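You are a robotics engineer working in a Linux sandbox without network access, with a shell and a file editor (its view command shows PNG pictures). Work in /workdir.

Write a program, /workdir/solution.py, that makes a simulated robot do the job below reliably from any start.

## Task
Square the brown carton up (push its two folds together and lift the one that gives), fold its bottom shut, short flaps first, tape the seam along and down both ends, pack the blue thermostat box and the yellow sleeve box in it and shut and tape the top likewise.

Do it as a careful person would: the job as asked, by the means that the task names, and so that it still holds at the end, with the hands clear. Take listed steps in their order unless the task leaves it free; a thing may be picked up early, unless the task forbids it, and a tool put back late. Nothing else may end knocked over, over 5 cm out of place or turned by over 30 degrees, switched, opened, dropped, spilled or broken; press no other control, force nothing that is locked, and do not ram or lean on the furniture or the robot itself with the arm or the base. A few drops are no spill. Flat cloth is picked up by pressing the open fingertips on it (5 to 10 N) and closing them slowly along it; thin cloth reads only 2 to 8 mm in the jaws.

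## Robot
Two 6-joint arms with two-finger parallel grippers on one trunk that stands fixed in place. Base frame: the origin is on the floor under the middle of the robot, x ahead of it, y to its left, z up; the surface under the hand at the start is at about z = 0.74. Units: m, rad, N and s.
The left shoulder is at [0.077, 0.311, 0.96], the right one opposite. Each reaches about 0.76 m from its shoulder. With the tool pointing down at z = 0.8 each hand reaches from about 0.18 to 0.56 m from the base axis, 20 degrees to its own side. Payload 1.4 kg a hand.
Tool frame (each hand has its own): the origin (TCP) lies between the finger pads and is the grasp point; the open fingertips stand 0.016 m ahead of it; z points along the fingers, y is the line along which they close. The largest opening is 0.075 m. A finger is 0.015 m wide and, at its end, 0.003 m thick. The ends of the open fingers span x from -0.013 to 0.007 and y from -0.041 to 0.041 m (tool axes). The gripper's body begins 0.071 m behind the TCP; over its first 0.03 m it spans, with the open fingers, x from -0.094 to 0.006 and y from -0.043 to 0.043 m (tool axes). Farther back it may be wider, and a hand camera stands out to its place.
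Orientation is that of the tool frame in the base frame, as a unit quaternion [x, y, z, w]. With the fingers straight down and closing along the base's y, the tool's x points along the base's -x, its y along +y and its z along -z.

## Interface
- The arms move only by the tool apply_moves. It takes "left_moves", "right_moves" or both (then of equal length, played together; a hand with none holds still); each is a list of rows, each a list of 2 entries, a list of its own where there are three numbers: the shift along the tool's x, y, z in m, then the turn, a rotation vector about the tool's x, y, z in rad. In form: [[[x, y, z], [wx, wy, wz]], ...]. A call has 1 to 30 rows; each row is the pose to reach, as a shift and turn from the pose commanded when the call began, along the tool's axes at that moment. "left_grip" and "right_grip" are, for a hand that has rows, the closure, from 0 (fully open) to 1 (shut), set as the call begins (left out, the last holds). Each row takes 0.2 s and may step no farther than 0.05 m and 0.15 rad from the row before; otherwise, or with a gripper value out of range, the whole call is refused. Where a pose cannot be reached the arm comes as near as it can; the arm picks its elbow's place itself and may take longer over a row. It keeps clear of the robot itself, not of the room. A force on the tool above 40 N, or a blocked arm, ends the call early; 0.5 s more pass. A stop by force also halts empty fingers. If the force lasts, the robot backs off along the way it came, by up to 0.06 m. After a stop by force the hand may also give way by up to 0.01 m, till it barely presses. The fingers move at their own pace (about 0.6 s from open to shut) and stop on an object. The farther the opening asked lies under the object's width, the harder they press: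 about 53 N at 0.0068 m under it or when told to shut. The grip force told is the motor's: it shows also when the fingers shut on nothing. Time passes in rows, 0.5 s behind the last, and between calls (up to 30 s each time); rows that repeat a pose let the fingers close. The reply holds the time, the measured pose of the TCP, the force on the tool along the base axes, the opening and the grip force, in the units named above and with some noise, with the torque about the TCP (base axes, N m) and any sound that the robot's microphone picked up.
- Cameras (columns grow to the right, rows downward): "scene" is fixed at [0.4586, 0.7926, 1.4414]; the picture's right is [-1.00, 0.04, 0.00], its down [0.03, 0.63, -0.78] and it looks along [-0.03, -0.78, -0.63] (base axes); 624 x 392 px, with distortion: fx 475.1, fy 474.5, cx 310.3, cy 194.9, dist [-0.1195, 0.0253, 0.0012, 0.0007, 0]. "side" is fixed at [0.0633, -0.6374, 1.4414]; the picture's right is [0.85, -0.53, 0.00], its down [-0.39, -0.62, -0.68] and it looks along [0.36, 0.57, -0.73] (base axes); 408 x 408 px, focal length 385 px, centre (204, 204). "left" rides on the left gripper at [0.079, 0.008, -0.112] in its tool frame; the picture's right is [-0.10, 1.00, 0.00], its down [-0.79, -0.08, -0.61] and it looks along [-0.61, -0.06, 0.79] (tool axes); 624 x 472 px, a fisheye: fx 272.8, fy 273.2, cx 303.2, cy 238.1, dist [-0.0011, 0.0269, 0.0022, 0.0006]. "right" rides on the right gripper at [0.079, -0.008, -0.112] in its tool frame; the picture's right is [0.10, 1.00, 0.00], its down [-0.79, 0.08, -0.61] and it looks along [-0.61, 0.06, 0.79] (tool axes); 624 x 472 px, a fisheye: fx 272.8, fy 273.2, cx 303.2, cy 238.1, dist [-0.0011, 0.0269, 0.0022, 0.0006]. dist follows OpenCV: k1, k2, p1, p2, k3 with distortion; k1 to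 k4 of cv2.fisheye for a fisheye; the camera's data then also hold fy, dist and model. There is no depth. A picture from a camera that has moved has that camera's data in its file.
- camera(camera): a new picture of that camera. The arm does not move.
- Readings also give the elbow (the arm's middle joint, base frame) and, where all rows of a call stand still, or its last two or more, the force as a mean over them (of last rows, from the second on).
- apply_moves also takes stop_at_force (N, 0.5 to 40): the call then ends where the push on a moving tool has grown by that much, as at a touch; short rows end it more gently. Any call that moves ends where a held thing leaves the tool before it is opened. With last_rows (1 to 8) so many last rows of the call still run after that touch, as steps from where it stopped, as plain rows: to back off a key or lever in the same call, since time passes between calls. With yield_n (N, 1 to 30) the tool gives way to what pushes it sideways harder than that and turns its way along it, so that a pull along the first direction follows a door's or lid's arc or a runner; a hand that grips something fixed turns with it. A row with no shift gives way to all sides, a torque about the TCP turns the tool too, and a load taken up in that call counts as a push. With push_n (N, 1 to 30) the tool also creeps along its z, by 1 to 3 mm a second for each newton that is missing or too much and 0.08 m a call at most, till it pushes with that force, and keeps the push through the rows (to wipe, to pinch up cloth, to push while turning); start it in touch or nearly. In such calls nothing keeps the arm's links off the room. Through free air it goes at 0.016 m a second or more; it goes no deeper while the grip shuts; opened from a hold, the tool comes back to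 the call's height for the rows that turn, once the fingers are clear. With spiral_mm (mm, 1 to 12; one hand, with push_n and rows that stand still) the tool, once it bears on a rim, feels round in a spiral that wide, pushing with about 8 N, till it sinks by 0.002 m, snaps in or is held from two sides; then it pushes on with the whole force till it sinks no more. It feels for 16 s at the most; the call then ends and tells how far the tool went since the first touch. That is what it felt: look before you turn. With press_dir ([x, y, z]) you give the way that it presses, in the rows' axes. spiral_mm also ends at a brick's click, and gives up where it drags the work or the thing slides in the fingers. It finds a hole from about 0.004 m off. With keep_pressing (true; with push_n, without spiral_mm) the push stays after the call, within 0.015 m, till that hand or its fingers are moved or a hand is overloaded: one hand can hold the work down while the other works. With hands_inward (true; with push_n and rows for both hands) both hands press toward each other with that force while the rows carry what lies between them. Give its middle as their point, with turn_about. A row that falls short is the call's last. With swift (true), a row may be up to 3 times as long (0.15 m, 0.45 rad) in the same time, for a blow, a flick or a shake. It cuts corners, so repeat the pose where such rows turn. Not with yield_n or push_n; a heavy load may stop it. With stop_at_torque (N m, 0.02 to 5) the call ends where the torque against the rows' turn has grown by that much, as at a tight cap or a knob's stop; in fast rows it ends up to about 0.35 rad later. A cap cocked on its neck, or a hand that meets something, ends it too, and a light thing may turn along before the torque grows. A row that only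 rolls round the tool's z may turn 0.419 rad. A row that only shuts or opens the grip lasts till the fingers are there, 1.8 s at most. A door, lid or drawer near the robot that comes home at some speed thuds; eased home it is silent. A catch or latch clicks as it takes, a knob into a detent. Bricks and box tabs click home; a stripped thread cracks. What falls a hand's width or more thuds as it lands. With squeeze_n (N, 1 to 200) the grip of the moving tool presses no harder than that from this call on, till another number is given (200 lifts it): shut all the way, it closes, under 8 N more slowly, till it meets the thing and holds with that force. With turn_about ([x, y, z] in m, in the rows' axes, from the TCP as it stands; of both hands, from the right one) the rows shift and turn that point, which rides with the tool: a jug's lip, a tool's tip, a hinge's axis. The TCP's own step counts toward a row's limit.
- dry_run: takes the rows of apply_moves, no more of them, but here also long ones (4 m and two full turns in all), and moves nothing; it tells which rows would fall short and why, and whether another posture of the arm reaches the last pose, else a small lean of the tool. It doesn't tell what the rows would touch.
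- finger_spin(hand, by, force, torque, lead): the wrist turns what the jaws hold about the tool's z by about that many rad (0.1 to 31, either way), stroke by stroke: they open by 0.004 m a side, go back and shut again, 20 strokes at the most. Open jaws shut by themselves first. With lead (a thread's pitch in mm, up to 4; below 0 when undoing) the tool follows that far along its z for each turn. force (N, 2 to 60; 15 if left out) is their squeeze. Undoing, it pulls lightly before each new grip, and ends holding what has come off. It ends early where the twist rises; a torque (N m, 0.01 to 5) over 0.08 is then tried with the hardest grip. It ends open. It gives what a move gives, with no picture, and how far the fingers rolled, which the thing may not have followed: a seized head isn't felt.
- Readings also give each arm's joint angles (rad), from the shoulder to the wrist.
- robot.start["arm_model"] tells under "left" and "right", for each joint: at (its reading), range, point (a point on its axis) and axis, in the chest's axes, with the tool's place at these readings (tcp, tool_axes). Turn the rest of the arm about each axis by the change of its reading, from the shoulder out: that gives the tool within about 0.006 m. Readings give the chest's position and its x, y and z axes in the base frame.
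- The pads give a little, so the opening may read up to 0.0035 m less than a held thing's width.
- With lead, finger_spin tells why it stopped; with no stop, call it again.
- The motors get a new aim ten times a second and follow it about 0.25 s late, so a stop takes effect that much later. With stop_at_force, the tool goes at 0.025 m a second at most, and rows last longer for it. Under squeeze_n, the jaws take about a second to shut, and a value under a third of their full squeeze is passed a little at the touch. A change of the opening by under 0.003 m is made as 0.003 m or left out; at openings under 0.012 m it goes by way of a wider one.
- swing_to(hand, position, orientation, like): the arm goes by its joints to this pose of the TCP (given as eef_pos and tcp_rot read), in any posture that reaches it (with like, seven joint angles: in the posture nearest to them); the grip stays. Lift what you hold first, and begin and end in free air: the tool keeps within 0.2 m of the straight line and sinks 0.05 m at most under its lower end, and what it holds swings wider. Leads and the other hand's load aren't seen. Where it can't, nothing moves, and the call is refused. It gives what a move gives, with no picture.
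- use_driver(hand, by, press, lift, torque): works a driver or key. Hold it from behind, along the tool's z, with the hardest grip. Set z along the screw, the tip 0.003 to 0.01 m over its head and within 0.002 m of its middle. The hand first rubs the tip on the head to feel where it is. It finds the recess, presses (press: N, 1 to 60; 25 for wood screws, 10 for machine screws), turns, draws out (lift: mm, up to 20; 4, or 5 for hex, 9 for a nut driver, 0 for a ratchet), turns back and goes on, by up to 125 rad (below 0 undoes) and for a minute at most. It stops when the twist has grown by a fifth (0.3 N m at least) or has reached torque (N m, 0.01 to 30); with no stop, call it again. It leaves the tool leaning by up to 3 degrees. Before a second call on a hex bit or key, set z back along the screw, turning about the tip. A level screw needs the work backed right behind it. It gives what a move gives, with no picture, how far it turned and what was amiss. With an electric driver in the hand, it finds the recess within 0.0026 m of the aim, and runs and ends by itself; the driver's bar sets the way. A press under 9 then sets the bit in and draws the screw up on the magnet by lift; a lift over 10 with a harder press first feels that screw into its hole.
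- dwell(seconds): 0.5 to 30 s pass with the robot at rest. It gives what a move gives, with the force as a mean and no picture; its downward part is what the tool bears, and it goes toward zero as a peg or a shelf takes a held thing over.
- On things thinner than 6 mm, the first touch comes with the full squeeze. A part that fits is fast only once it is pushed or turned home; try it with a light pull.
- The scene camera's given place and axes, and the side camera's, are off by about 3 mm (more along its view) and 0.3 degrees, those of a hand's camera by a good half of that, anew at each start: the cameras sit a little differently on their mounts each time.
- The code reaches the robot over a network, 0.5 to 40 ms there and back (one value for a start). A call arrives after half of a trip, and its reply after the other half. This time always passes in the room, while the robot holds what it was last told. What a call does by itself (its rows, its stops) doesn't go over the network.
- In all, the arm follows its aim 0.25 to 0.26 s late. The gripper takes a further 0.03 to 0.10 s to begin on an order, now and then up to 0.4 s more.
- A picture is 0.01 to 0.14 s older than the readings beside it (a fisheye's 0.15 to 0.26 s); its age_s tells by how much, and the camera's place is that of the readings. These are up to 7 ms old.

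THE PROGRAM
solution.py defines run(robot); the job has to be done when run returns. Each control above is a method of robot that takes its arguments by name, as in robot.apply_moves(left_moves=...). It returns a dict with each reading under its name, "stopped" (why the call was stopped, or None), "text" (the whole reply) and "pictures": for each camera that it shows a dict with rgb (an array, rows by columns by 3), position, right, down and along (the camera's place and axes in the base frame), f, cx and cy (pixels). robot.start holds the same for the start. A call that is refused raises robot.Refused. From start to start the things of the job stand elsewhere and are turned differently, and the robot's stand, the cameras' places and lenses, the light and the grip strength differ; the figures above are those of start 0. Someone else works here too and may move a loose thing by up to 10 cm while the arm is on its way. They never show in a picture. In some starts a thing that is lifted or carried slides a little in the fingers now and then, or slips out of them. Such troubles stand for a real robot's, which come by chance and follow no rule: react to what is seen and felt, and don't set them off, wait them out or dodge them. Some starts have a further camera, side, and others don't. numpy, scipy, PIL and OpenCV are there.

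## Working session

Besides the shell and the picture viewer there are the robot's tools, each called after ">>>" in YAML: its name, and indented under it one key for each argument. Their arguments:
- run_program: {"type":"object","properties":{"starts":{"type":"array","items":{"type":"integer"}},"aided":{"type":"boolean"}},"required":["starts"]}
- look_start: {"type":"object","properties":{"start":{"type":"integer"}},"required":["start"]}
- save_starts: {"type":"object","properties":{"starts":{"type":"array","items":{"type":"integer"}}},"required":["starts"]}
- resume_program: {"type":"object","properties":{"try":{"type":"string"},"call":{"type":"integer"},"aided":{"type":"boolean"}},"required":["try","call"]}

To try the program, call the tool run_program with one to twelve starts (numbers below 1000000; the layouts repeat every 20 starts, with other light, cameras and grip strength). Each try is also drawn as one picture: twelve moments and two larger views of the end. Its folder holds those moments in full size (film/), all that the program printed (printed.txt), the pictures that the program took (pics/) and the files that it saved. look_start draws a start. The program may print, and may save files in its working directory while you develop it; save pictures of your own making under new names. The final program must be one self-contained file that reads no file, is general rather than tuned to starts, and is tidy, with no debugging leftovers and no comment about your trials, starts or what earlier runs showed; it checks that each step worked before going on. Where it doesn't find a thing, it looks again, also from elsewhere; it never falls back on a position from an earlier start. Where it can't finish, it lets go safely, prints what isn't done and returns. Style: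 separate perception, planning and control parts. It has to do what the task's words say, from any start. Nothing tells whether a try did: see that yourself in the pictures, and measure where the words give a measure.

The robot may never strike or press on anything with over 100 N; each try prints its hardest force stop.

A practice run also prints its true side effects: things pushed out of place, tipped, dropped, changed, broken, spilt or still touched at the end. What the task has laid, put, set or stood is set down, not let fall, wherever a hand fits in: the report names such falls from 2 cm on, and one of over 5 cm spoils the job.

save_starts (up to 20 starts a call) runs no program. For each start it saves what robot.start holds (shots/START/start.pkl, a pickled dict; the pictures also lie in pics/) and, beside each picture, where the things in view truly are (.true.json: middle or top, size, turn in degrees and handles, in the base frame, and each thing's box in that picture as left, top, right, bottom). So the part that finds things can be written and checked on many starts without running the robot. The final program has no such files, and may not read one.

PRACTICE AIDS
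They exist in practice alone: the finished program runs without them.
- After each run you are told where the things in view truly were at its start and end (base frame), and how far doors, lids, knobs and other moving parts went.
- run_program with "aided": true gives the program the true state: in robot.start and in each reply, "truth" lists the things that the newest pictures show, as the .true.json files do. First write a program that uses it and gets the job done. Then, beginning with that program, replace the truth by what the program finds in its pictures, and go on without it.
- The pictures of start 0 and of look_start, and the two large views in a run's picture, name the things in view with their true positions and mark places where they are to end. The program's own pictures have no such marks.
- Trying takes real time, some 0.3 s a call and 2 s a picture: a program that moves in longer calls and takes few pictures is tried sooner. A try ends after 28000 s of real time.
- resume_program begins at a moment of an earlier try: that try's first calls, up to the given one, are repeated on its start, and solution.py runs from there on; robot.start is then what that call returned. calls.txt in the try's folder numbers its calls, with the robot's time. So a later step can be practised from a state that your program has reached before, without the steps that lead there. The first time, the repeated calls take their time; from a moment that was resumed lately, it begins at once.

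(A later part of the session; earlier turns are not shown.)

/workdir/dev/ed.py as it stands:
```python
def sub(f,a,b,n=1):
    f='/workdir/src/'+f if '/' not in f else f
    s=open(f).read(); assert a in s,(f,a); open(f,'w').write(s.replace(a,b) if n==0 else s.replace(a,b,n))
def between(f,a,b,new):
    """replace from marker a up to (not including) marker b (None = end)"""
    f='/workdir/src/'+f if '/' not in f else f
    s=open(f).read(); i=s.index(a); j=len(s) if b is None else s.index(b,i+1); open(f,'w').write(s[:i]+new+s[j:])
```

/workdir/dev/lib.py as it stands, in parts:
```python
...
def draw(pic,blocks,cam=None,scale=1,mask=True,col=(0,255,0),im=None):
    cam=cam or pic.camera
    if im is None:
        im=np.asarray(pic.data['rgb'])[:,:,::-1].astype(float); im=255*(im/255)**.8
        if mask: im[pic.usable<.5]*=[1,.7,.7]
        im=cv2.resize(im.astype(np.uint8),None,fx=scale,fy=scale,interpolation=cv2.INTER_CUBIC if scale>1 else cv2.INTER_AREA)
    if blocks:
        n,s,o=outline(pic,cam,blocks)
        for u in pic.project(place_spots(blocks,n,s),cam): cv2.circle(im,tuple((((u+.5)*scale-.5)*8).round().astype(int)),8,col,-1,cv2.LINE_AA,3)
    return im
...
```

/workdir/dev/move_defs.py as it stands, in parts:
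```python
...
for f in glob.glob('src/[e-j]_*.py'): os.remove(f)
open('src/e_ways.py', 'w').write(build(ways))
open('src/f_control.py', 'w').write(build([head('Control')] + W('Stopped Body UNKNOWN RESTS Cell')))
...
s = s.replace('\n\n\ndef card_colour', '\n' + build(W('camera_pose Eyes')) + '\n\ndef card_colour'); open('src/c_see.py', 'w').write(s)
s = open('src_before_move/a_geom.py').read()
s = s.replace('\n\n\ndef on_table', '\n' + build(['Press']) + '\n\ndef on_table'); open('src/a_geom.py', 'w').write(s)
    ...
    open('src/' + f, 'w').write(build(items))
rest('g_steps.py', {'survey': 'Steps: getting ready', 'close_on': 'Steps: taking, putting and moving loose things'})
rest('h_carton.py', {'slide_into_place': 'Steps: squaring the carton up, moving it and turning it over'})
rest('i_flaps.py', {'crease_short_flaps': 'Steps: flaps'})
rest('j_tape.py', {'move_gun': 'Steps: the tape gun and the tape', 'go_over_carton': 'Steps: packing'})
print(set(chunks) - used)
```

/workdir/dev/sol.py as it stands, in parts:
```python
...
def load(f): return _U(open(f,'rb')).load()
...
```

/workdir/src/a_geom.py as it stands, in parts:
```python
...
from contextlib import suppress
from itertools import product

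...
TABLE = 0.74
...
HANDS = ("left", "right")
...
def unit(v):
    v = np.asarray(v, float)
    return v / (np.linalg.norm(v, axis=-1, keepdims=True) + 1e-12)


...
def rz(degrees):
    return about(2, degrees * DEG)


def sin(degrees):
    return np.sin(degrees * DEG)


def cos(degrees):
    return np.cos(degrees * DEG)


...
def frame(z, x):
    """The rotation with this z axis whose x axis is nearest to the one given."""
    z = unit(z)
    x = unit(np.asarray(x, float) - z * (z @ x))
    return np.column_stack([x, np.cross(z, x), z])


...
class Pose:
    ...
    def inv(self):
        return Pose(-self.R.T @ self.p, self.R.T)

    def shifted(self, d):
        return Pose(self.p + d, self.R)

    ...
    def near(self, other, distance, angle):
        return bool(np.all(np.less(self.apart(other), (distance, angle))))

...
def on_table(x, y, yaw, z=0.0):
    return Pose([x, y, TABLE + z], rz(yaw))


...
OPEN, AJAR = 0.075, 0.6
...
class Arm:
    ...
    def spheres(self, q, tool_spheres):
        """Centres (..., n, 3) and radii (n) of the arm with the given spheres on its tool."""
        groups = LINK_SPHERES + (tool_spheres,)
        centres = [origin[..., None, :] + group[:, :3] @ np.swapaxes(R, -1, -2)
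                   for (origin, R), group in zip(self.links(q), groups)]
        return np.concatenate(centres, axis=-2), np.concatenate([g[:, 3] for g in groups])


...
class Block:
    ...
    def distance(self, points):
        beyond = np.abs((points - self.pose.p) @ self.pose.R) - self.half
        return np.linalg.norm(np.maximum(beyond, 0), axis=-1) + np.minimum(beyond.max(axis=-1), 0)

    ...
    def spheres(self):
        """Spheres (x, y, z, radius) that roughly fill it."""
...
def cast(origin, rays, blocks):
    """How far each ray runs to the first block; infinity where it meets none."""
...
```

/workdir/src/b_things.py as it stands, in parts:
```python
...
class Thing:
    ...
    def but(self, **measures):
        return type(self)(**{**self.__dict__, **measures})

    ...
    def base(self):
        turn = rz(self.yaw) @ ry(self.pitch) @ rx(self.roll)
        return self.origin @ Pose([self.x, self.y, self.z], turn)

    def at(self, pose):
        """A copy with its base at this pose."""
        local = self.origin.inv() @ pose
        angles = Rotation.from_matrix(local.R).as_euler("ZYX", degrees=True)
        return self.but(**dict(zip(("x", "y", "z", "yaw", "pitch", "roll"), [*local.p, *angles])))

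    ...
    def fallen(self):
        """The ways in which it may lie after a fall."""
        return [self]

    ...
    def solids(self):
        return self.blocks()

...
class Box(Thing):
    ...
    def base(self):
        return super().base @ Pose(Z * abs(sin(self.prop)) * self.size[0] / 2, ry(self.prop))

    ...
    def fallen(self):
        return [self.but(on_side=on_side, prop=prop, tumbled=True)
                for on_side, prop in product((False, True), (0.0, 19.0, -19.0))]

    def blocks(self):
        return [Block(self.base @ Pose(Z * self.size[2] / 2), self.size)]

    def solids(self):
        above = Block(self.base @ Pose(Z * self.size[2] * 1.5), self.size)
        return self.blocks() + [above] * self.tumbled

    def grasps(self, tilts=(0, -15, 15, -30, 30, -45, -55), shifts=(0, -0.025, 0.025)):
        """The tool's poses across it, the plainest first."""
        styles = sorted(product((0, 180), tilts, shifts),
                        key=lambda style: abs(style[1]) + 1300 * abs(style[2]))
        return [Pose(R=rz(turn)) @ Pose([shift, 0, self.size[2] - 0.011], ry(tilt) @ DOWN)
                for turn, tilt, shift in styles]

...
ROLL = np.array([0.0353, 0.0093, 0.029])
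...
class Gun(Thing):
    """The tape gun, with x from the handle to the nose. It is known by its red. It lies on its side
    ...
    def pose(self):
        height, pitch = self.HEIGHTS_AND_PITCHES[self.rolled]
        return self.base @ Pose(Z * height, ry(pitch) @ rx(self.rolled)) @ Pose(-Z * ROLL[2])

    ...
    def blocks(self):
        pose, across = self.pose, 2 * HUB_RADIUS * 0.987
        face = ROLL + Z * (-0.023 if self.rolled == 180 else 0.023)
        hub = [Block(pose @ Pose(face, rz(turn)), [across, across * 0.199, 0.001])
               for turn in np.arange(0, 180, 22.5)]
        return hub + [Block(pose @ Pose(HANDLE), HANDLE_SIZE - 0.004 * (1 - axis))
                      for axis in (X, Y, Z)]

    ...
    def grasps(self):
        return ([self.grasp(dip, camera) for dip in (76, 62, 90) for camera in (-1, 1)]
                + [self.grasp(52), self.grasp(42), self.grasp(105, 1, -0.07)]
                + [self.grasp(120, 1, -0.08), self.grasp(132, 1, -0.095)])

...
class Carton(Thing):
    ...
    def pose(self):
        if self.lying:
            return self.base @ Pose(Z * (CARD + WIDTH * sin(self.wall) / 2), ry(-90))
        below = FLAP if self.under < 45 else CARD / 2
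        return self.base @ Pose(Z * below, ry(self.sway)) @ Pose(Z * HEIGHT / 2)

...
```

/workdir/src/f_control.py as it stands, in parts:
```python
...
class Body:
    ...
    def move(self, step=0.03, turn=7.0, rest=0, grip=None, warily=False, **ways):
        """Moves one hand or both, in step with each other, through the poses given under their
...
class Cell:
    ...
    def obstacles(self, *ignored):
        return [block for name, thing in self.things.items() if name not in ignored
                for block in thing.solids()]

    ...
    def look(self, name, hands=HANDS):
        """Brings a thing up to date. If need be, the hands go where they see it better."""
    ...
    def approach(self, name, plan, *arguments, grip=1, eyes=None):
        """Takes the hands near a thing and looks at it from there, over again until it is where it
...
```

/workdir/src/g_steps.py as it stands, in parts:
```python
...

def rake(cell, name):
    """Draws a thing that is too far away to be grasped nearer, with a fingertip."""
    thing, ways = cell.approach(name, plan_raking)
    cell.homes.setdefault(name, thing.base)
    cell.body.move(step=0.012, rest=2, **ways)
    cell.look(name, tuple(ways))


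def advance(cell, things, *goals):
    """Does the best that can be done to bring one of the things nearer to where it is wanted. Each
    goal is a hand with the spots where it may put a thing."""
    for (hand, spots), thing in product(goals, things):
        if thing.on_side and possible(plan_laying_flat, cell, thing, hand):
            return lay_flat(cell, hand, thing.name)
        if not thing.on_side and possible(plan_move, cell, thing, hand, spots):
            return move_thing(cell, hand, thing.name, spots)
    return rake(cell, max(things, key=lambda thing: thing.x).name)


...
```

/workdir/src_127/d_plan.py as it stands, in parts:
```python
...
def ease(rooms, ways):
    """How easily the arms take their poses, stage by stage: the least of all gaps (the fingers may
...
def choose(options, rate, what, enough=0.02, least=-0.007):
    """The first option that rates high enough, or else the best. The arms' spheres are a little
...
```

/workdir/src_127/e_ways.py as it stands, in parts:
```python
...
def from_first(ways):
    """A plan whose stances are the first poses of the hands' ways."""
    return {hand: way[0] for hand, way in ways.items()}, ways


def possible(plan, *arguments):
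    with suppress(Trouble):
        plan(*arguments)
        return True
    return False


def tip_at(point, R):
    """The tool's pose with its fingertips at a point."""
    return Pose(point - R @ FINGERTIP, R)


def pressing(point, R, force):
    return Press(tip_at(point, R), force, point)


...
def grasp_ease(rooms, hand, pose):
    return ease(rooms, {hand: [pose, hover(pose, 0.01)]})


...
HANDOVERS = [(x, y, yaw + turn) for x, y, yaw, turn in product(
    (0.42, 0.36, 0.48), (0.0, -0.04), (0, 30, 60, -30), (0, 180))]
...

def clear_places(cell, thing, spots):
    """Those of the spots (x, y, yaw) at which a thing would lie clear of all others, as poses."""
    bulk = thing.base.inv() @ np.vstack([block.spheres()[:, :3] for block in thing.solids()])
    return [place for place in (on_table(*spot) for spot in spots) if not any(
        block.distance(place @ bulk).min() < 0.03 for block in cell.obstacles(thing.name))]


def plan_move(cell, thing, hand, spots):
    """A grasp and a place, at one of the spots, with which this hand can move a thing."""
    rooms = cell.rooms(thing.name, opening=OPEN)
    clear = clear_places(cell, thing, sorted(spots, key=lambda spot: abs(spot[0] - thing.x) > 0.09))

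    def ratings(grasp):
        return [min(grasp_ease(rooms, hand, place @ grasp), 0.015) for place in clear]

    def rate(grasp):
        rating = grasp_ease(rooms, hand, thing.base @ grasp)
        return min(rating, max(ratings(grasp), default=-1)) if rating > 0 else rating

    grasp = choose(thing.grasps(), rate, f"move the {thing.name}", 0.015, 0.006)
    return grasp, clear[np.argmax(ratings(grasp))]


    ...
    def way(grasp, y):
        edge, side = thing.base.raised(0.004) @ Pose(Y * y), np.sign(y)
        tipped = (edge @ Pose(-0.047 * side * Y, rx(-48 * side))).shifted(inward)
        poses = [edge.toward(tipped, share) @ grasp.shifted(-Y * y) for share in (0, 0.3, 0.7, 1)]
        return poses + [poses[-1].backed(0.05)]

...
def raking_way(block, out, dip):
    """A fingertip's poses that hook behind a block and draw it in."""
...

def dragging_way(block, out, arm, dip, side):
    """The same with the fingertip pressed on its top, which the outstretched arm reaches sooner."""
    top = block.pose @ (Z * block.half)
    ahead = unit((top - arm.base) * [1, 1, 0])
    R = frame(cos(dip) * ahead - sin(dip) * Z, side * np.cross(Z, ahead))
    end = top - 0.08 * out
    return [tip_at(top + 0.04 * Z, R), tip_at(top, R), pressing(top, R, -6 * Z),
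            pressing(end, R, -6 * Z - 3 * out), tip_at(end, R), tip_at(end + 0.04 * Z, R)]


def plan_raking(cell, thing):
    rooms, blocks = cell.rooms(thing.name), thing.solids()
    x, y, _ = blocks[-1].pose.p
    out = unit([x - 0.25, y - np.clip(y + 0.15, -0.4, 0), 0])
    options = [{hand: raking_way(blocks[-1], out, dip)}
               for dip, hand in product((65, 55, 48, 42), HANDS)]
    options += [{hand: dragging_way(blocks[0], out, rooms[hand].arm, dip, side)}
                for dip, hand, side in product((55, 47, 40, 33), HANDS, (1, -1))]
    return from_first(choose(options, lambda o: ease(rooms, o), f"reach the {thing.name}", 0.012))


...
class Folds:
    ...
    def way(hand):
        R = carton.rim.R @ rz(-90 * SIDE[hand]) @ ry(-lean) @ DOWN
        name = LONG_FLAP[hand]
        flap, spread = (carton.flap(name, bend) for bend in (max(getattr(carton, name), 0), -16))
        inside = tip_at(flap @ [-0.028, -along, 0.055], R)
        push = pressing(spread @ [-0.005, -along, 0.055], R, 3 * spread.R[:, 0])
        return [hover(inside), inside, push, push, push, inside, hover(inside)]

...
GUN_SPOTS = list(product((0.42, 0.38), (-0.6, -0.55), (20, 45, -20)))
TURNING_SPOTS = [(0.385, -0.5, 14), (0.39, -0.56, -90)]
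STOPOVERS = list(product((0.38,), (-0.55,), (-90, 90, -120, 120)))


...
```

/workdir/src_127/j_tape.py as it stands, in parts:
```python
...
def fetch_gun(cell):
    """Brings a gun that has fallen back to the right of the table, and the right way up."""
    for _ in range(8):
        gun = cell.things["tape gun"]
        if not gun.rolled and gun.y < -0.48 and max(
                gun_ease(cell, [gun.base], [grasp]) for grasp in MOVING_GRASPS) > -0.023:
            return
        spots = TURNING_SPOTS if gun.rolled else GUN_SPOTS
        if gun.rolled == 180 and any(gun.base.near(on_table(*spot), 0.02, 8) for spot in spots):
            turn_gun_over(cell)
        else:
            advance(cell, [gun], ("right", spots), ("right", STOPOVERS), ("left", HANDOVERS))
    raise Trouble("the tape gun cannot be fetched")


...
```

```bash
cd /workdir && sed -i 's/outline(pic,cam,blocks)/outline(pic,cam,blocks,())/' dev/lib.py && for s in 6001 6011; do echo == $s; n=$(grep -n INJECT runs/129_start$s/log.txt | tail -1 | cut -d: -f1); tail -n +$n runs/129_start$s/log.txt | grep "INJECT\|!!\|tape g\|choose\|carton" | head -24 | cut -c1-170; done; python3 - <<'E'
import glob,cv2,numpy as np
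ims=[]
for s in (6001,6011):
    F=sorted(glob.glob(f'/workdir/runs/129_start{s}/pics/*scene.png'),key=lambda x:int(x.split('/')[-1].split('_')[0]))
    ims.append(cv2.resize(cv2.imread(F[-1])[40:340,80:480],None,fx=1.8,fy=1.8))
cv2.imwrite('/workdir/v/a.png',np.hstack(ims))
E
```

```text
== 6001
!! INJECT gun right [ 0.503 -0.045  0.906]
!! retry injected slip
# [413] fit65 tape g q=0.94 ri42/45 sc9/10 si8/8 x=0.474 y=0.073 yaw=156 sd4.2 err [-3.  2.  0.] yaw -0.9 tilt 0 handle [-3.  0.  0.]
# [415] fit66 tape g q=0.93 sc9/10 ri42/45 x=0.474 y=0.074 yaw=156 sd4.4 err [-3.  3.  0.] yaw -1.0 tilt 0 handle [-4.  0.  0.]
choose reach the tape gun  0.038
# [418] fit67 tape g q=0.92 sc0/0 le49/53 x=0.476 y=0.072 yaw=157 sd2.5 err [-1.  1.  0.] yaw -0.1 tilt 0 handle [-2. -0.  0.]
choose reach the tape gun  0.038
# [421] fit68 tape g q=0.95 sc3/3 le34/36 x=0.400 y=0.053 yaw=155 sd2.4 err [-1. -1.  0.] yaw -1.0 tilt 0 handle [-1. -3.  0.]
choose reach the tape gun  0.033
# [424] fit69 tape g q=0.97 sc0/0 le35/36 x=0.400 y=0.054 yaw=155 sd2.5 err [-1. -0.  0.] yaw -1.2 tilt 0 handle [-2. -3.  0.]
choose reach the tape gun  0.033
# [427] fit70 tape g q=0.94 sc2/2 le31/33 x=0.322 y=0.040 yaw=155 sd2.4 err [-2. -1.  0.] yaw -1.4 tilt 0 handle [-3. -2.  0.]
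!! retry the arms have no room to reach the tape gun
# [431] fit71 tape g q=1.00 sc2/2 ri0/0 x=0.323 y=0.043 yaw=155 sd19.1 err [-1.  2.  0.] yaw -0.5 tilt 0 handle [-1.  2.  0.]
# [435] fit72 tape g q=1.00 ri2/2 sc2/2 si2/2 x=0.322 y=0.043 yaw=155 sd10.3 err [-2.  2.  0.] yaw -0.5 tilt 0 handle [-2.  2.  0.]
# [442] fit73 tape g q=0.85 ri2/2 le21/24 ri23/28 sc0/0 si0/0 x=0.324 y=0.042 yaw=155 sd2.2 err [-0.  1.  0.] yaw -1.4 tilt 0 handle [-1. -1.  0.]
!! retry the arms have no room to reach the tape gun
# [446] fit74 tape g q=0.81 sc0/0 ri22/27 x=0.324 y=0.041 yaw=154 sd3.2 err [ 0. -0.  0.] yaw -2.1 tilt 0 handle [-1. -3.  0.]
!! retry the arms have no room to reach the tape gun
# [450] fit75 tape g q=0.82 sc0/0 ri23/28 x=0.324 y=0.041 yaw=154 sd3.2 err [-0. -0.  0.] yaw -1.9 tilt 0 handle [-1. -3.  0.]
!! retry the arms have no room to reach the tape gun
# [454] fit76 tape g q=0.82 sc0/0 ri23/28 x=0.323 y=0.041 yaw=154 sd3.2 err [-1. -0.  0.] yaw -1.9 tilt 0 handle [-1. -3.  0.]
!! retry the arms have no room to reach the tape gun
# [458] fit77 tape g q=0.82 sc0/0 ri23/28 x=0.324 y=0.040 yaw=154 sd3.2 err [-0. -1.  0.] yaw -1.8 tilt 0 handle [-1. -3.  0.]
== 6011
!! INJECT gun right [ 0.429 -0.112  1.075]
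!! retry injected slip
# [459] fit72 tape g q=0.94 ri51/53 sc10/13 si12/12 x=0.607 y=-0.102 yaw=89 sd3.7 err [0. 4. 0.] yaw -0.8 tilt 0 handle [-1.  3.  0.]
# [467] fit73 carton q=0.89 le52/62 ri73/81 sc45/49 si17/18 x=0.399 y=-0.097 yaw=31 sd1.9  f[-1  3  0] n[-1  3  0] l[-2  3  0] r[0 3 0] | bbf=90 btf=90 fbf=90 ftf=90 ltf=
choose reach the tape gun  0.032
# [470] fit74 tape g q=0.95 sc1/1 le88/93 x=0.605 y=-0.103 yaw=89 sd2.4 err [-2.  3.  0.] yaw -0.7 tilt 0 handle [-4.  3.  0.]
choose reach the tape gun  0.031
# [473] fit75 tape g q=0.91 sc3/3 le49/54 x=0.556 y=-0.073 yaw=98 sd2.5 err [-4.  1.  0.] yaw -0.6 tilt 0 handle [-4.  1.  0.]
choose reach the tape gun  0.005
# [476] fit76 tape g q=0.94 sc2/2 le77/82 x=0.557 y=-0.071 yaw=98 sd2.4 err [-3.  3.  0.] yaw -0.6 tilt 0 handle [-3.  4.  0.]
choose reach the tape gun  0.006
# [479] fit77 tape g q=1.00 sc1/1 le7/7 x=0.497 y=-0.039 yaw=101 sd3.7 err [-0.  2.  0.] yaw 0.2 tilt 0 handle [-2.  2.  0.]
# [483] fit78 tape g q=0.92 le38/41 sc7/8 si1/1 x=0.497 y=-0.037 yaw=101 sd3.0 err [0. 4. 0.] yaw 0.3 tilt 0 handle [-1.  4.  0.]
choose reach the tape gun  -0.006
# [486] fit79 tape g q=1.00 sc3/3 le10/10 x=0.496 y=-0.037 yaw=102 sd3.5 err [-1.  4.  0.] yaw 0.8 tilt 0 handle [-2.  4.  0.]
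choose reach the tape gun  -0.007
# [489] fit80 tape g q=0.60 sc3/5 le0/0 x=0.481 y=-0.040 yaw=101 sd19.7 err [ 42. -37.   0.] yaw -13.5 tilt 0 handle [ 21. -47.   0.]
# [493] fit81 tape g q=0.90 le23/26 sc5/5 si0/0 x=0.438 y=0.001 yaw=114 sd3.2 err [-1.  4.  0.] yaw -0.2 tilt 0 handle [-2.  5.  0.]
choose reach the tape gun  -0.006
# [496] fit82 tape g q=1.00 sc1/1 le15/15 x=0.438 y=-0.000 yaw=114 sd2.8 err [-1.  3.  0.] yaw 0.3 tilt 0 handle [-1.  4.  0.]
choose reach the tape gun  -0.007
# [499] fit83 tape g q=0.97 sc0/0 le31/32 x=0.354 y=0.014 yaw=91 sd3.8 err [-21. -10.   0.] yaw -31.9 tilt 0 handle [-68. -34.   0.]
# [503] fit84 tape g q=0.88 le21/24 sc1/1 si0/0 x=0.373 y=0.028 yaw=124 sd2.9 err [-2.  4.  0.] yaw 0.7 tilt 0 handle [-2.  4.  0.]
choose reach the tape gun  0.024
```

View /workdir/v/a.png

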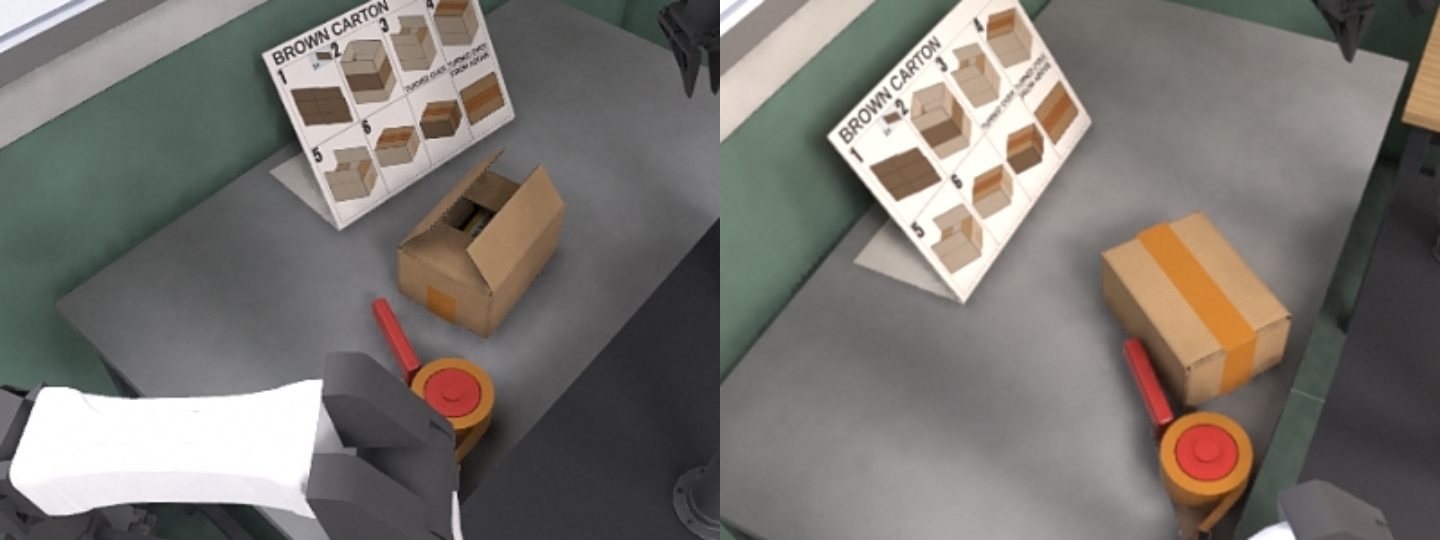

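```bash
cd /workdir && python3 - <<'E'
exec(open('dev/ed.py').read())
sub('e_ways.py','''def dragging_way(block, out, arm, dip, side):
    """The same with the fingertip pressed on its top, which the outstretched arm reaches sooner."""
    top = block.pose @ (Z * block.half)
''','''def dragging_way(top, out, arm, dip, side):
    """The same with the fingertip pressed on its top, which the outstretched arm reaches sooner."""
''')
sub('e_ways.py','''    rooms, blocks = cell.rooms(thing.name), thing.solids()
    x, y, _ = blocks[-1].pose.p
''','''    rooms, blocks = cell.rooms(thing.name), thing.but(tumbled=False).solids()
    above = blocks[0].pose.p + Z
    top = above - Z * cast(above, -Z, blocks)
    for room in rooms.values():
        room.blocks += [block for block in blocks if block.pose.p[2] > top[2]]
    x, y, _ = blocks[-1].pose.p
''')
sub('e_ways.py','dragging_way(blocks[0], out,','dragging_way(top, out,')
sub('g_steps.py','''    cell.body.move(step=0.012, rest=2, **ways)
    cell.look(name, tuple(ways))''','''    cell.body.move(step=0.012, rest=2, **ways)
    cell.alternatives += thing.fallen() * thing.on_side
    cell.look(name, tuple(ways))''')
E
dev/build.sh -; dev/sp <<'E'
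def log(*a): pass
for r in (0,180,90,-90):
    g=Gun(rolled=r); B=g.solids(); a=B[0].pose.p+Z; print(r,(a-Z*cast(a,-Z,B))[2]-TABLE,[round(b.pose.p[2]-TABLE,3) for b in B])
for run,st in (('129_start6001',9),('129_start6001',14)):
  cell=load(f'/workdir/runs/{run}/step{st}.pkl')[0]; c=cell.things['carton']; print(c.x,c.y,c.yaw,c.near,c.under,[ (k,round(t.x,2),round(t.y,2)) for k,t in cell.things.items()])
  for y in (0.04,0.08,0.12,0.16,0.2):
    o=f'y {y}: '
    for x in (0.32,0.38,0.44,0.5):
        s=''
        for yaw in range(-180,180,30):
            g=Gun(x=x,y=y,yaw=yaw); cell.things['tape gun']=g
            if not clear_places(cell,g,[(x,y,yaw)]): s+='.'; continue
            rooms=cell.rooms('tape gun',opening=OPEN)
            R=max(grasp_ease(rooms,'right',g.base@k) for k in g.grasps())>.006; L=max(grasp_ease(rooms,'left',g.base@k) for k in g.grasps())>.006
            s+='B' if R and L else 'r' if R else 'l' if L else '-'
        o+=f' x{x} {s}'
    print(o)
E
```

```text
0 0.05799999999902905 [0.029, 0.029, 0.029, 0.029, 0.029, 0.029]
180 0.05918737300872412 [0.03, 0.03, 0.03, 0.03, 0.037, 0.019]
90 0.1134344426935614 [0.06, 0.06, 0.06, 0.06, 0.023, 0.018]
-90 0.11127434781311596 [0.054, 0.054, 0.054, 0.054, 0.125, 0.034]
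0.39629995827658643 -0.10255045280958511 38.11812478222911 39.09094332198676 0.0 [('carton', 0.4, -0.1), ('leaflet', 0.62, -0.3), ('tape gun', 0.44, -0.62), ('yellow sleeve box', 0.49, 0.2), ('blue thermostat box', 0.33, 0.21)]
y 0.04:  x0.32 ............ x0.38 ............ x0.44 ............ x0.5 .....-.....l
y 0.08:  x0.32 -......-.... x0.38 .......-.... x0.44 .....r-..... x0.5 l....ll.....
y 0.12:  x0.32 -........... x0.38 ............ x0.44 ............ x0.5 ............
y 0.16:  x0.32 ............ x0.38 ............ x0.44 ............ x0.5 ............
y 0.2:  x0.32 ............ x0.38 ............ x0.44 ............ x0.5 ............
0.39499892939224845 -0.099731772223368 29.836486709053553 39.48220205286197 90.0 [('carton', 0.39, -0.1), ('leaflet', 0.62, -0.3), ('tape gun', 0.29, 0.12)]
y 0.04:  x0.32 ............ x0.38 ............ x0.44 ............ x0.5 ....l-....l.
y 0.08:  x0.32 -B.....-.... x0.38 .......-...- x0.44 .....B-...-. x0.5 ....ll-..lll
y 0.12:  x0.32 BBB...BBB..r x0.38 BB....r-..-l x0.44 l....lB-..ll x0.5 ll..llB..lll
y 0.16:  x0.32 BBBB..BBB..l x0.38 lll..lBBB.-l x0.44 lll.llBB.-ll x0.5 ll.lllBB.Bll
y 0.2:  x0.32 llllllllBBBl x0.38 llll.lBBB.ll x0.44 llllllBBllll x0.5 lllllllBllll
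```

```bash
cd /workdir && python3 - <<'E'
exec(open('dev/ed.py').read())
between('e_ways.py','def clear_places(','def plan_move(','''def gaps_at(thing, places, blocks):
    """How far from these blocks a thing would lie at each of the places."""
    bulk = thing.base.inv() @ np.vstack([block.spheres()[:, :3] for block in thing.solids()])
    return np.array([min(block.distance(place @ bulk).min() for block in blocks)
                     for place in places])


def clear_places(cell, thing, spots):
    """Those of the spots (x, y, yaw) at which a thing would lie clear of all others, as poses."""
    places = [on_table(*spot) for spot in spots]
    return list(compress(places, gaps_at(thing, places, cell.obstacles(thing.name)) >= 0.03))


''')
sub('a_geom.py','from itertools import product','from itertools import compress, product')
between('e_ways.py','def plan_raking(','    options = [{hand: raking_way','''def outward(cell, thing):
    """The direction against which a thing is drawn in, past the carton if that is in the way."""
    x, y, _ = thing.solids()[-1].pose.p
    straight = unit([x - 0.25, y - np.clip(y + 0.15, -0.4, 0), 0])
    outs = rz(np.array([0, 25, -25, 50, -50, 75, -75])) @ straight
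    places = [thing.base.shifted(-0.08 * out) for out in outs]
    return outs[np.argmax(np.minimum(gaps_at(thing, places, cell.things["carton"].solids()), 0.05))]


def plan_raking(cell, thing):
    rooms, blocks = cell.rooms(thing.name), thing.but(tumbled=False).solids()
    above, out = blocks[0].pose.p + Z, outward(cell, thing)
    top = above - Z * cast(above, -Z, blocks)
    for room in rooms.values():
        room.blocks += [block for block in blocks if block.pose.p[2] > top[2]]
''')
sub('e_ways.py','''STOPOVERS = list(product((0.38,), (-0.55,), (-90, 90, -120, 120)))
''','''STOPOVERS = [(0.38, -0.55, yaw) for yaw in (-90, 90, -120, 120)]
GUN_HANDOVERS = HANDOVERS + [(0.33, 0.14, yaw) for yaw in (30, -150)]
''')
sub('j_tape.py','("left", HANDOVERS))','("left", GUN_HANDOVERS))')
E
grep -n "def clear_places" -B8 -A8 src/e_ways.py | head -30; grep -n "outward" src/*.py | cut -c1-110; dev/build.sh -; dev/sp <<'E'
def log(*a): pass
cell=load(f'/workdir/runs/129_start6001/step14.pkl')[0]
for x,y,yaw,r in ((.474,.073,156,0),(.607,-.102,89,0),(.6,-.52,155,180),(.55,-.05,-60,0),(.58,-.15,-90,0),(.56,0,0,0),(.5,.1,100,180),(.6,-.4,170,-90),(.5,.1,20,90)):
    g=Gun(x=x,y=y,yaw=yaw,rolled=r); o=f'{x,y,yaw,r}:'
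    for _ in range(8):
        cell.things['tape gun']=g; spots=TURNING_SPOTS if g.rolled else GUN_SPOTS
        if g.y<-.48 and any(g.base.near(on_table(*s),.02,8) for s in spots): o+=' DONE'; break
        for hand,sp in (("right", spots), ("right", STOPOVERS), ("left", GUN_HANDOVERS)):
            if g.on_side and possible(plan_laying_flat,cell,g,hand): g=g.but(rolled=0); o+=' flat'; break
            if not g.on_side and possible(plan_move,cell,g,hand,sp):
                g=g.at(plan_move(cell,g,hand,sp)[1]); o+=f' {hand[0]}({g.x:.2f},{g.y:.2f},{g.yaw:.0f})'; break
        else:
            try: w=plan_raking(cell,g)[1]
            except Trouble: o+=' STUCK'; break
            g=g.at(g.base.shifted(-.08*outward(cell,g))); o+=f' rake{len(list(w.values())[0])}({g.x:.2f},{g.y:.2f})'
    print(o)
E
```

```text
53-
54-def gaps_at(thing, places, blocks):
55-    """How far from these blocks a thing would lie at each of the places."""
56-    bulk = thing.base.inv() @ np.vstack([block.spheres()[:, :3] for block in thing.solids()])
57-    return np.array([min(block.distance(place @ bulk).min() for block in blocks)
58-                     for place in places])
59-
60-
61:def clear_places(cell, thing, spots):
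62-    """Those of the spots (x, y, yaw) at which a thing would lie clear of all others, as poses."""
63-    places = [on_table(*spot) for spot in spots]
64-    return list(compress(places, gaps_at(thing, places, cell.obstacles(thing.name)) >= 0.03))
65-
66-
67-def plan_move(cell, thing, hand, spots):
68-    """A grasp and a place, at one of the spots, with which this hand can move a thing."""
69-    rooms = cell.rooms(thing.name, opening=OPEN)
src/b_things.py:258:        """For each wall its length and its frame: x outward, y along it."""
src/b_things.py:268:        """The frame on a flap's hinge: x outward, z along the unbent flap."""
src/c_see.py:210:    numbers, spots, outward = [], [], []
src/c_see.py:227:                    outward.append(normal)
src/c_see.py:229:    outward = np.reshape(outward, (-1, 3))
src/c_see.py:233:        beside = unit(points - camera.p) + outward * pixels / picture.focal[0]
src/c_see.py:235:    return numbers[keep], spots[keep], outward[keep]
src/c_see.py:244:def find_edges(picture, camera, colour, points, outward, reach):
src/c_see.py:245:    """Looks along the outward directions for where the colour ends. Returns the normals, in 
src/c_see.py:250:    uv = picture.project(camera.p + sight[:, None] + outward[:, None] * steps[:, None], camer
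src/c_see.py:262:    return unit(outward - sight * angle[:, None]) @ camera.R, drop[rows, best] > 0.5
src/c_see.py:308:            numbers, spots, outward = outline(picture, camera, blocks, thing.covers())
src/c_see.py:310:            planes, found = find_edges(picture, camera, self.guess.colour, points, outward, r
src/e_ways.py:129:def outward(cell, thing):
src/e_ways.py:140:    above, out = blocks[0].pose.p + Z, outward(cell, thing)
src/e_ways.py:313:    outward = rz(yaw) @ Y * SIDE[hand]
src/e_ways.py:315:    return pressing(pivot + outward * (LENGTH / 2 + 0.004 + out), R, -force * outward)
src/e_ways.py:388:    """Both hands' poses that bend the long flaps outward, the one against the other."""
(0.474, 0.073, 156, 0): l(0.33,0.14,-150) r(0.42,-0.55,45) DONE
(0.607, -0.102, 89, 0): rake6(0.55,-0.04) rake6(0.56,0.04) rake5(0.52,0.10) l(0.33,0.14,-150) r(0.42,-0.55,45) DONE
(0.6, -0.52, 155, 180): rake6(0.53,-0.49) rake6(0.45,-0.46) r(0.38,-0.55,90) r(0.39,-0.56,-90) DONE
(0.55, -0.05, -60, 0): rake5(0.52,0.03) l(0.33,0.14,30) r(0.42,-0.60,20) DONE
(0.58, -0.15, -90, 0): rake6(0.57,-0.07) rake6(0.56,-0.15) rake6(0.52,-0.22) rake6(0.44,-0.22) rake6(0.37,-0.24) rake6(0.29,-0.26) r(0.42,-0.60,20) DONE
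(0.56, 0, 0, 0): rake6(0.55,0.08) r(0.42,-0.60,20) DONE
(0.5, 0.1, 100, 180): rake5(0.48,0.18) r(0.39,-0.56,-90) DONE
(0.6, -0.4, 170, -90): STUCK
(0.5, 0.1, 20, 90): flat l(0.33,0.14,30) r(0.42,-0.60,20) DONE
```

```bash
cd /workdir && python3 - <<'E'
exec(open('dev/ed.py').read())
s=open('src/e_ways.py').read()
a=s.index('def dragging_way('); b=s.index('# ----',a)
s=s[:a]+'''def outstretched(arm, point, dip, side):
    """The tool's turn that points from the shoulder toward a point, with the hand lying flat."""
    ahead = unit((point - arm.base) * [1, 1, 0])
    return frame(cos(dip) * ahead - sin(dip) * Z, side * np.cross(Z, ahead))


def dragging_way(block, out, arm, dip, side):
    """A fingertip's poses that press on top of a block and draw it in."""
    top = block.pose @ (Z * block.half * np.sign(block.pose.R[2, 2]))
    R, end = outstretched(arm, top, dip, side), top - 0.08 * out
    return [tip_at(top + 0.04 * Z, R), tip_at(top, R), pressing(top, R, -6 * Z),
            pressing(end, R, -6 * Z - 3 * out), tip_at(end, R), tip_at(end + 0.04 * Z, R)]


def raking_line(cell, thing):
    """The direction against which a thing is drawn in, past the carton if that is in the way."""
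    x, y, _ = thing.solids()[-1].pose.p
    straight = unit([x - 0.25, y - np.clip(y + 0.15, -0.4, 0), 0])
    outs = rz(np.array([0, 25, -25, 50, -50, 75, -75])) @ straight
    places = [thing.base.shifted(-0.08 * out) for out in outs]
    return outs[np.argmax(np.minimum(gaps_at(thing, places, cell.things["carton"].solids()), 0.05))]


def plan_raking(cell, thing):
    rooms, blocks, out = cell.rooms(thing.name), thing.solids(), raking_line(cell, thing)
    options = [{hand: raking_way(blocks[-1], out, dip)}
               for dip, hand in product((65, 55, 48, 42), HANDS)]
    options += [{hand: dragging_way(blocks[0], out, rooms[hand].arm, dip, side)}
                for dip, hand, side in product((55, 47, 40, 33), HANDS, (1, -1))]
    return from_first(choose(options, lambda o: ease(rooms, o), f"reach the {thing.name}", 0.012))


def plan_toppling(cell, gun):
    """A fingertip's way that pushes a gun that stands on edge over onto its side plate."""
    roll, push = gun.pose @ ROLL, -gun.pose.R[:, 2]
    beside, against = cell.rooms(), cell.rooms(gun.name)
    stages = ((-0.07, 0.08), (-0.06, 0.035), (0.045, 0.035), (0.02, 0.1))
    options = ((hand, [tip_at(roll + along * push + up * Z,
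                              rz(skew) @ outstretched(beside[hand].arm, roll, dip, side))
                       for along, up in stages])
               for skew, dip, hand, side in product((0, 20, -20), (55, 40, 25), HANDS, (1, -1)))
    hand, way = choose(options, lambda o: min(ease(beside, {o[0]: o[1][:2]}),
                                              ease(against, dict([o]))), "tip the tape gun", 0.012)
    return from_first({hand: way})


'''+s[b:]
open('src/e_ways.py','w').write(s)
between('g_steps.py','def rake(','def advance(','''def nudge(cell, name, plan):
    """Moves a thing that cannot be grasped where it lies with a fingertip."""
    thing, ways = cell.approach(name, plan)
    cell.homes.setdefault(name, thing.base)
    cell.body.move(step=0.012, rest=2, **ways)
    if thing.on_side:
        cell.alternatives += thing.fallen()
    cell.look(name, tuple(ways))


''')
sub('g_steps.py','''    return rake(cell, max(things, key=lambda thing: thing.x).name)
''','''    thing = max(things, key=lambda thing: thing.x)
    on_edge = isinstance(thing, Gun) and thing.on_side
    return nudge(cell, thing.name, plan_toppling if on_edge else plan_raking)
''')
E
grep -n "rake(" src/*.py; dev/build.sh -; dev/sp <<'E'
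def log(*a): pass
cell=load(f'/workdir/runs/129_start6001/step14.pkl')[0]
rng=np.random.default_rng(1); n=ok=0
while n<40:
    x,y,yaw,r=round(rng.uniform(.28,.66),2),round(rng.uniform(-.68,.1),2),int(rng.uniform(-180,180)),int(rng.choice([0,180,90,-90]))
    g=Gun(x=x,y=y,yaw=yaw,rolled=r); o=f'{x,y,yaw,r}:'
    if gaps_at(g,[g.base],cell.obstacles('tape gun'))[0]<.012: continue
    n+=1
    for _ in range(10):
        cell.things['tape gun']=g; spots=TURNING_SPOTS if g.rolled else GUN_SPOTS
        if g.y<-.48 and any(g.base.near(on_table(*s),.02,8) for s in spots): o=''; ok+=1; break
        for hand,sp in (("right", spots), ("right", STOPOVERS), ("left", GUN_HANDOVERS)):
            if g.on_side and possible(plan_laying_flat,cell,g,hand): g=g.but(rolled=0); o+=' flat'; break
            if not g.on_side and possible(plan_move,cell,g,hand,sp):
                g=g.at(plan_move(cell,g,hand,sp)[1]); o+=f' {hand[0]}({g.x:.2f},{g.y:.2f},{g.yaw:.0f})'; break
        else:
            try: w=(plan_toppling if g.on_side else plan_raking)(cell,g)[1]
            except Trouble: o+=' STUCK'; break
            if g.on_side: g=g.at(g.base.shifted(-.08*g.pose.R[:,2])).but(rolled=0); o+=' topple'; continue
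            g=g.at(g.base.shifted(-.08*raking_line(cell,g))); o+=f' rake{len(list(w.values())[0])}({g.x:.2f},{g.y:.2f})'
    if o: print(o[:170])
print(ok,n)
E
```

```text
(0.44, -0.25, -170, -90): STUCK
(0.56, -0.26, -80, -90): topple rake6(0.48,-0.19) STUCK
(0.63, -0.65, 10, -90): topple STUCK
(0.64, -0.66, -137, 90): topple STUCK
36 40
```

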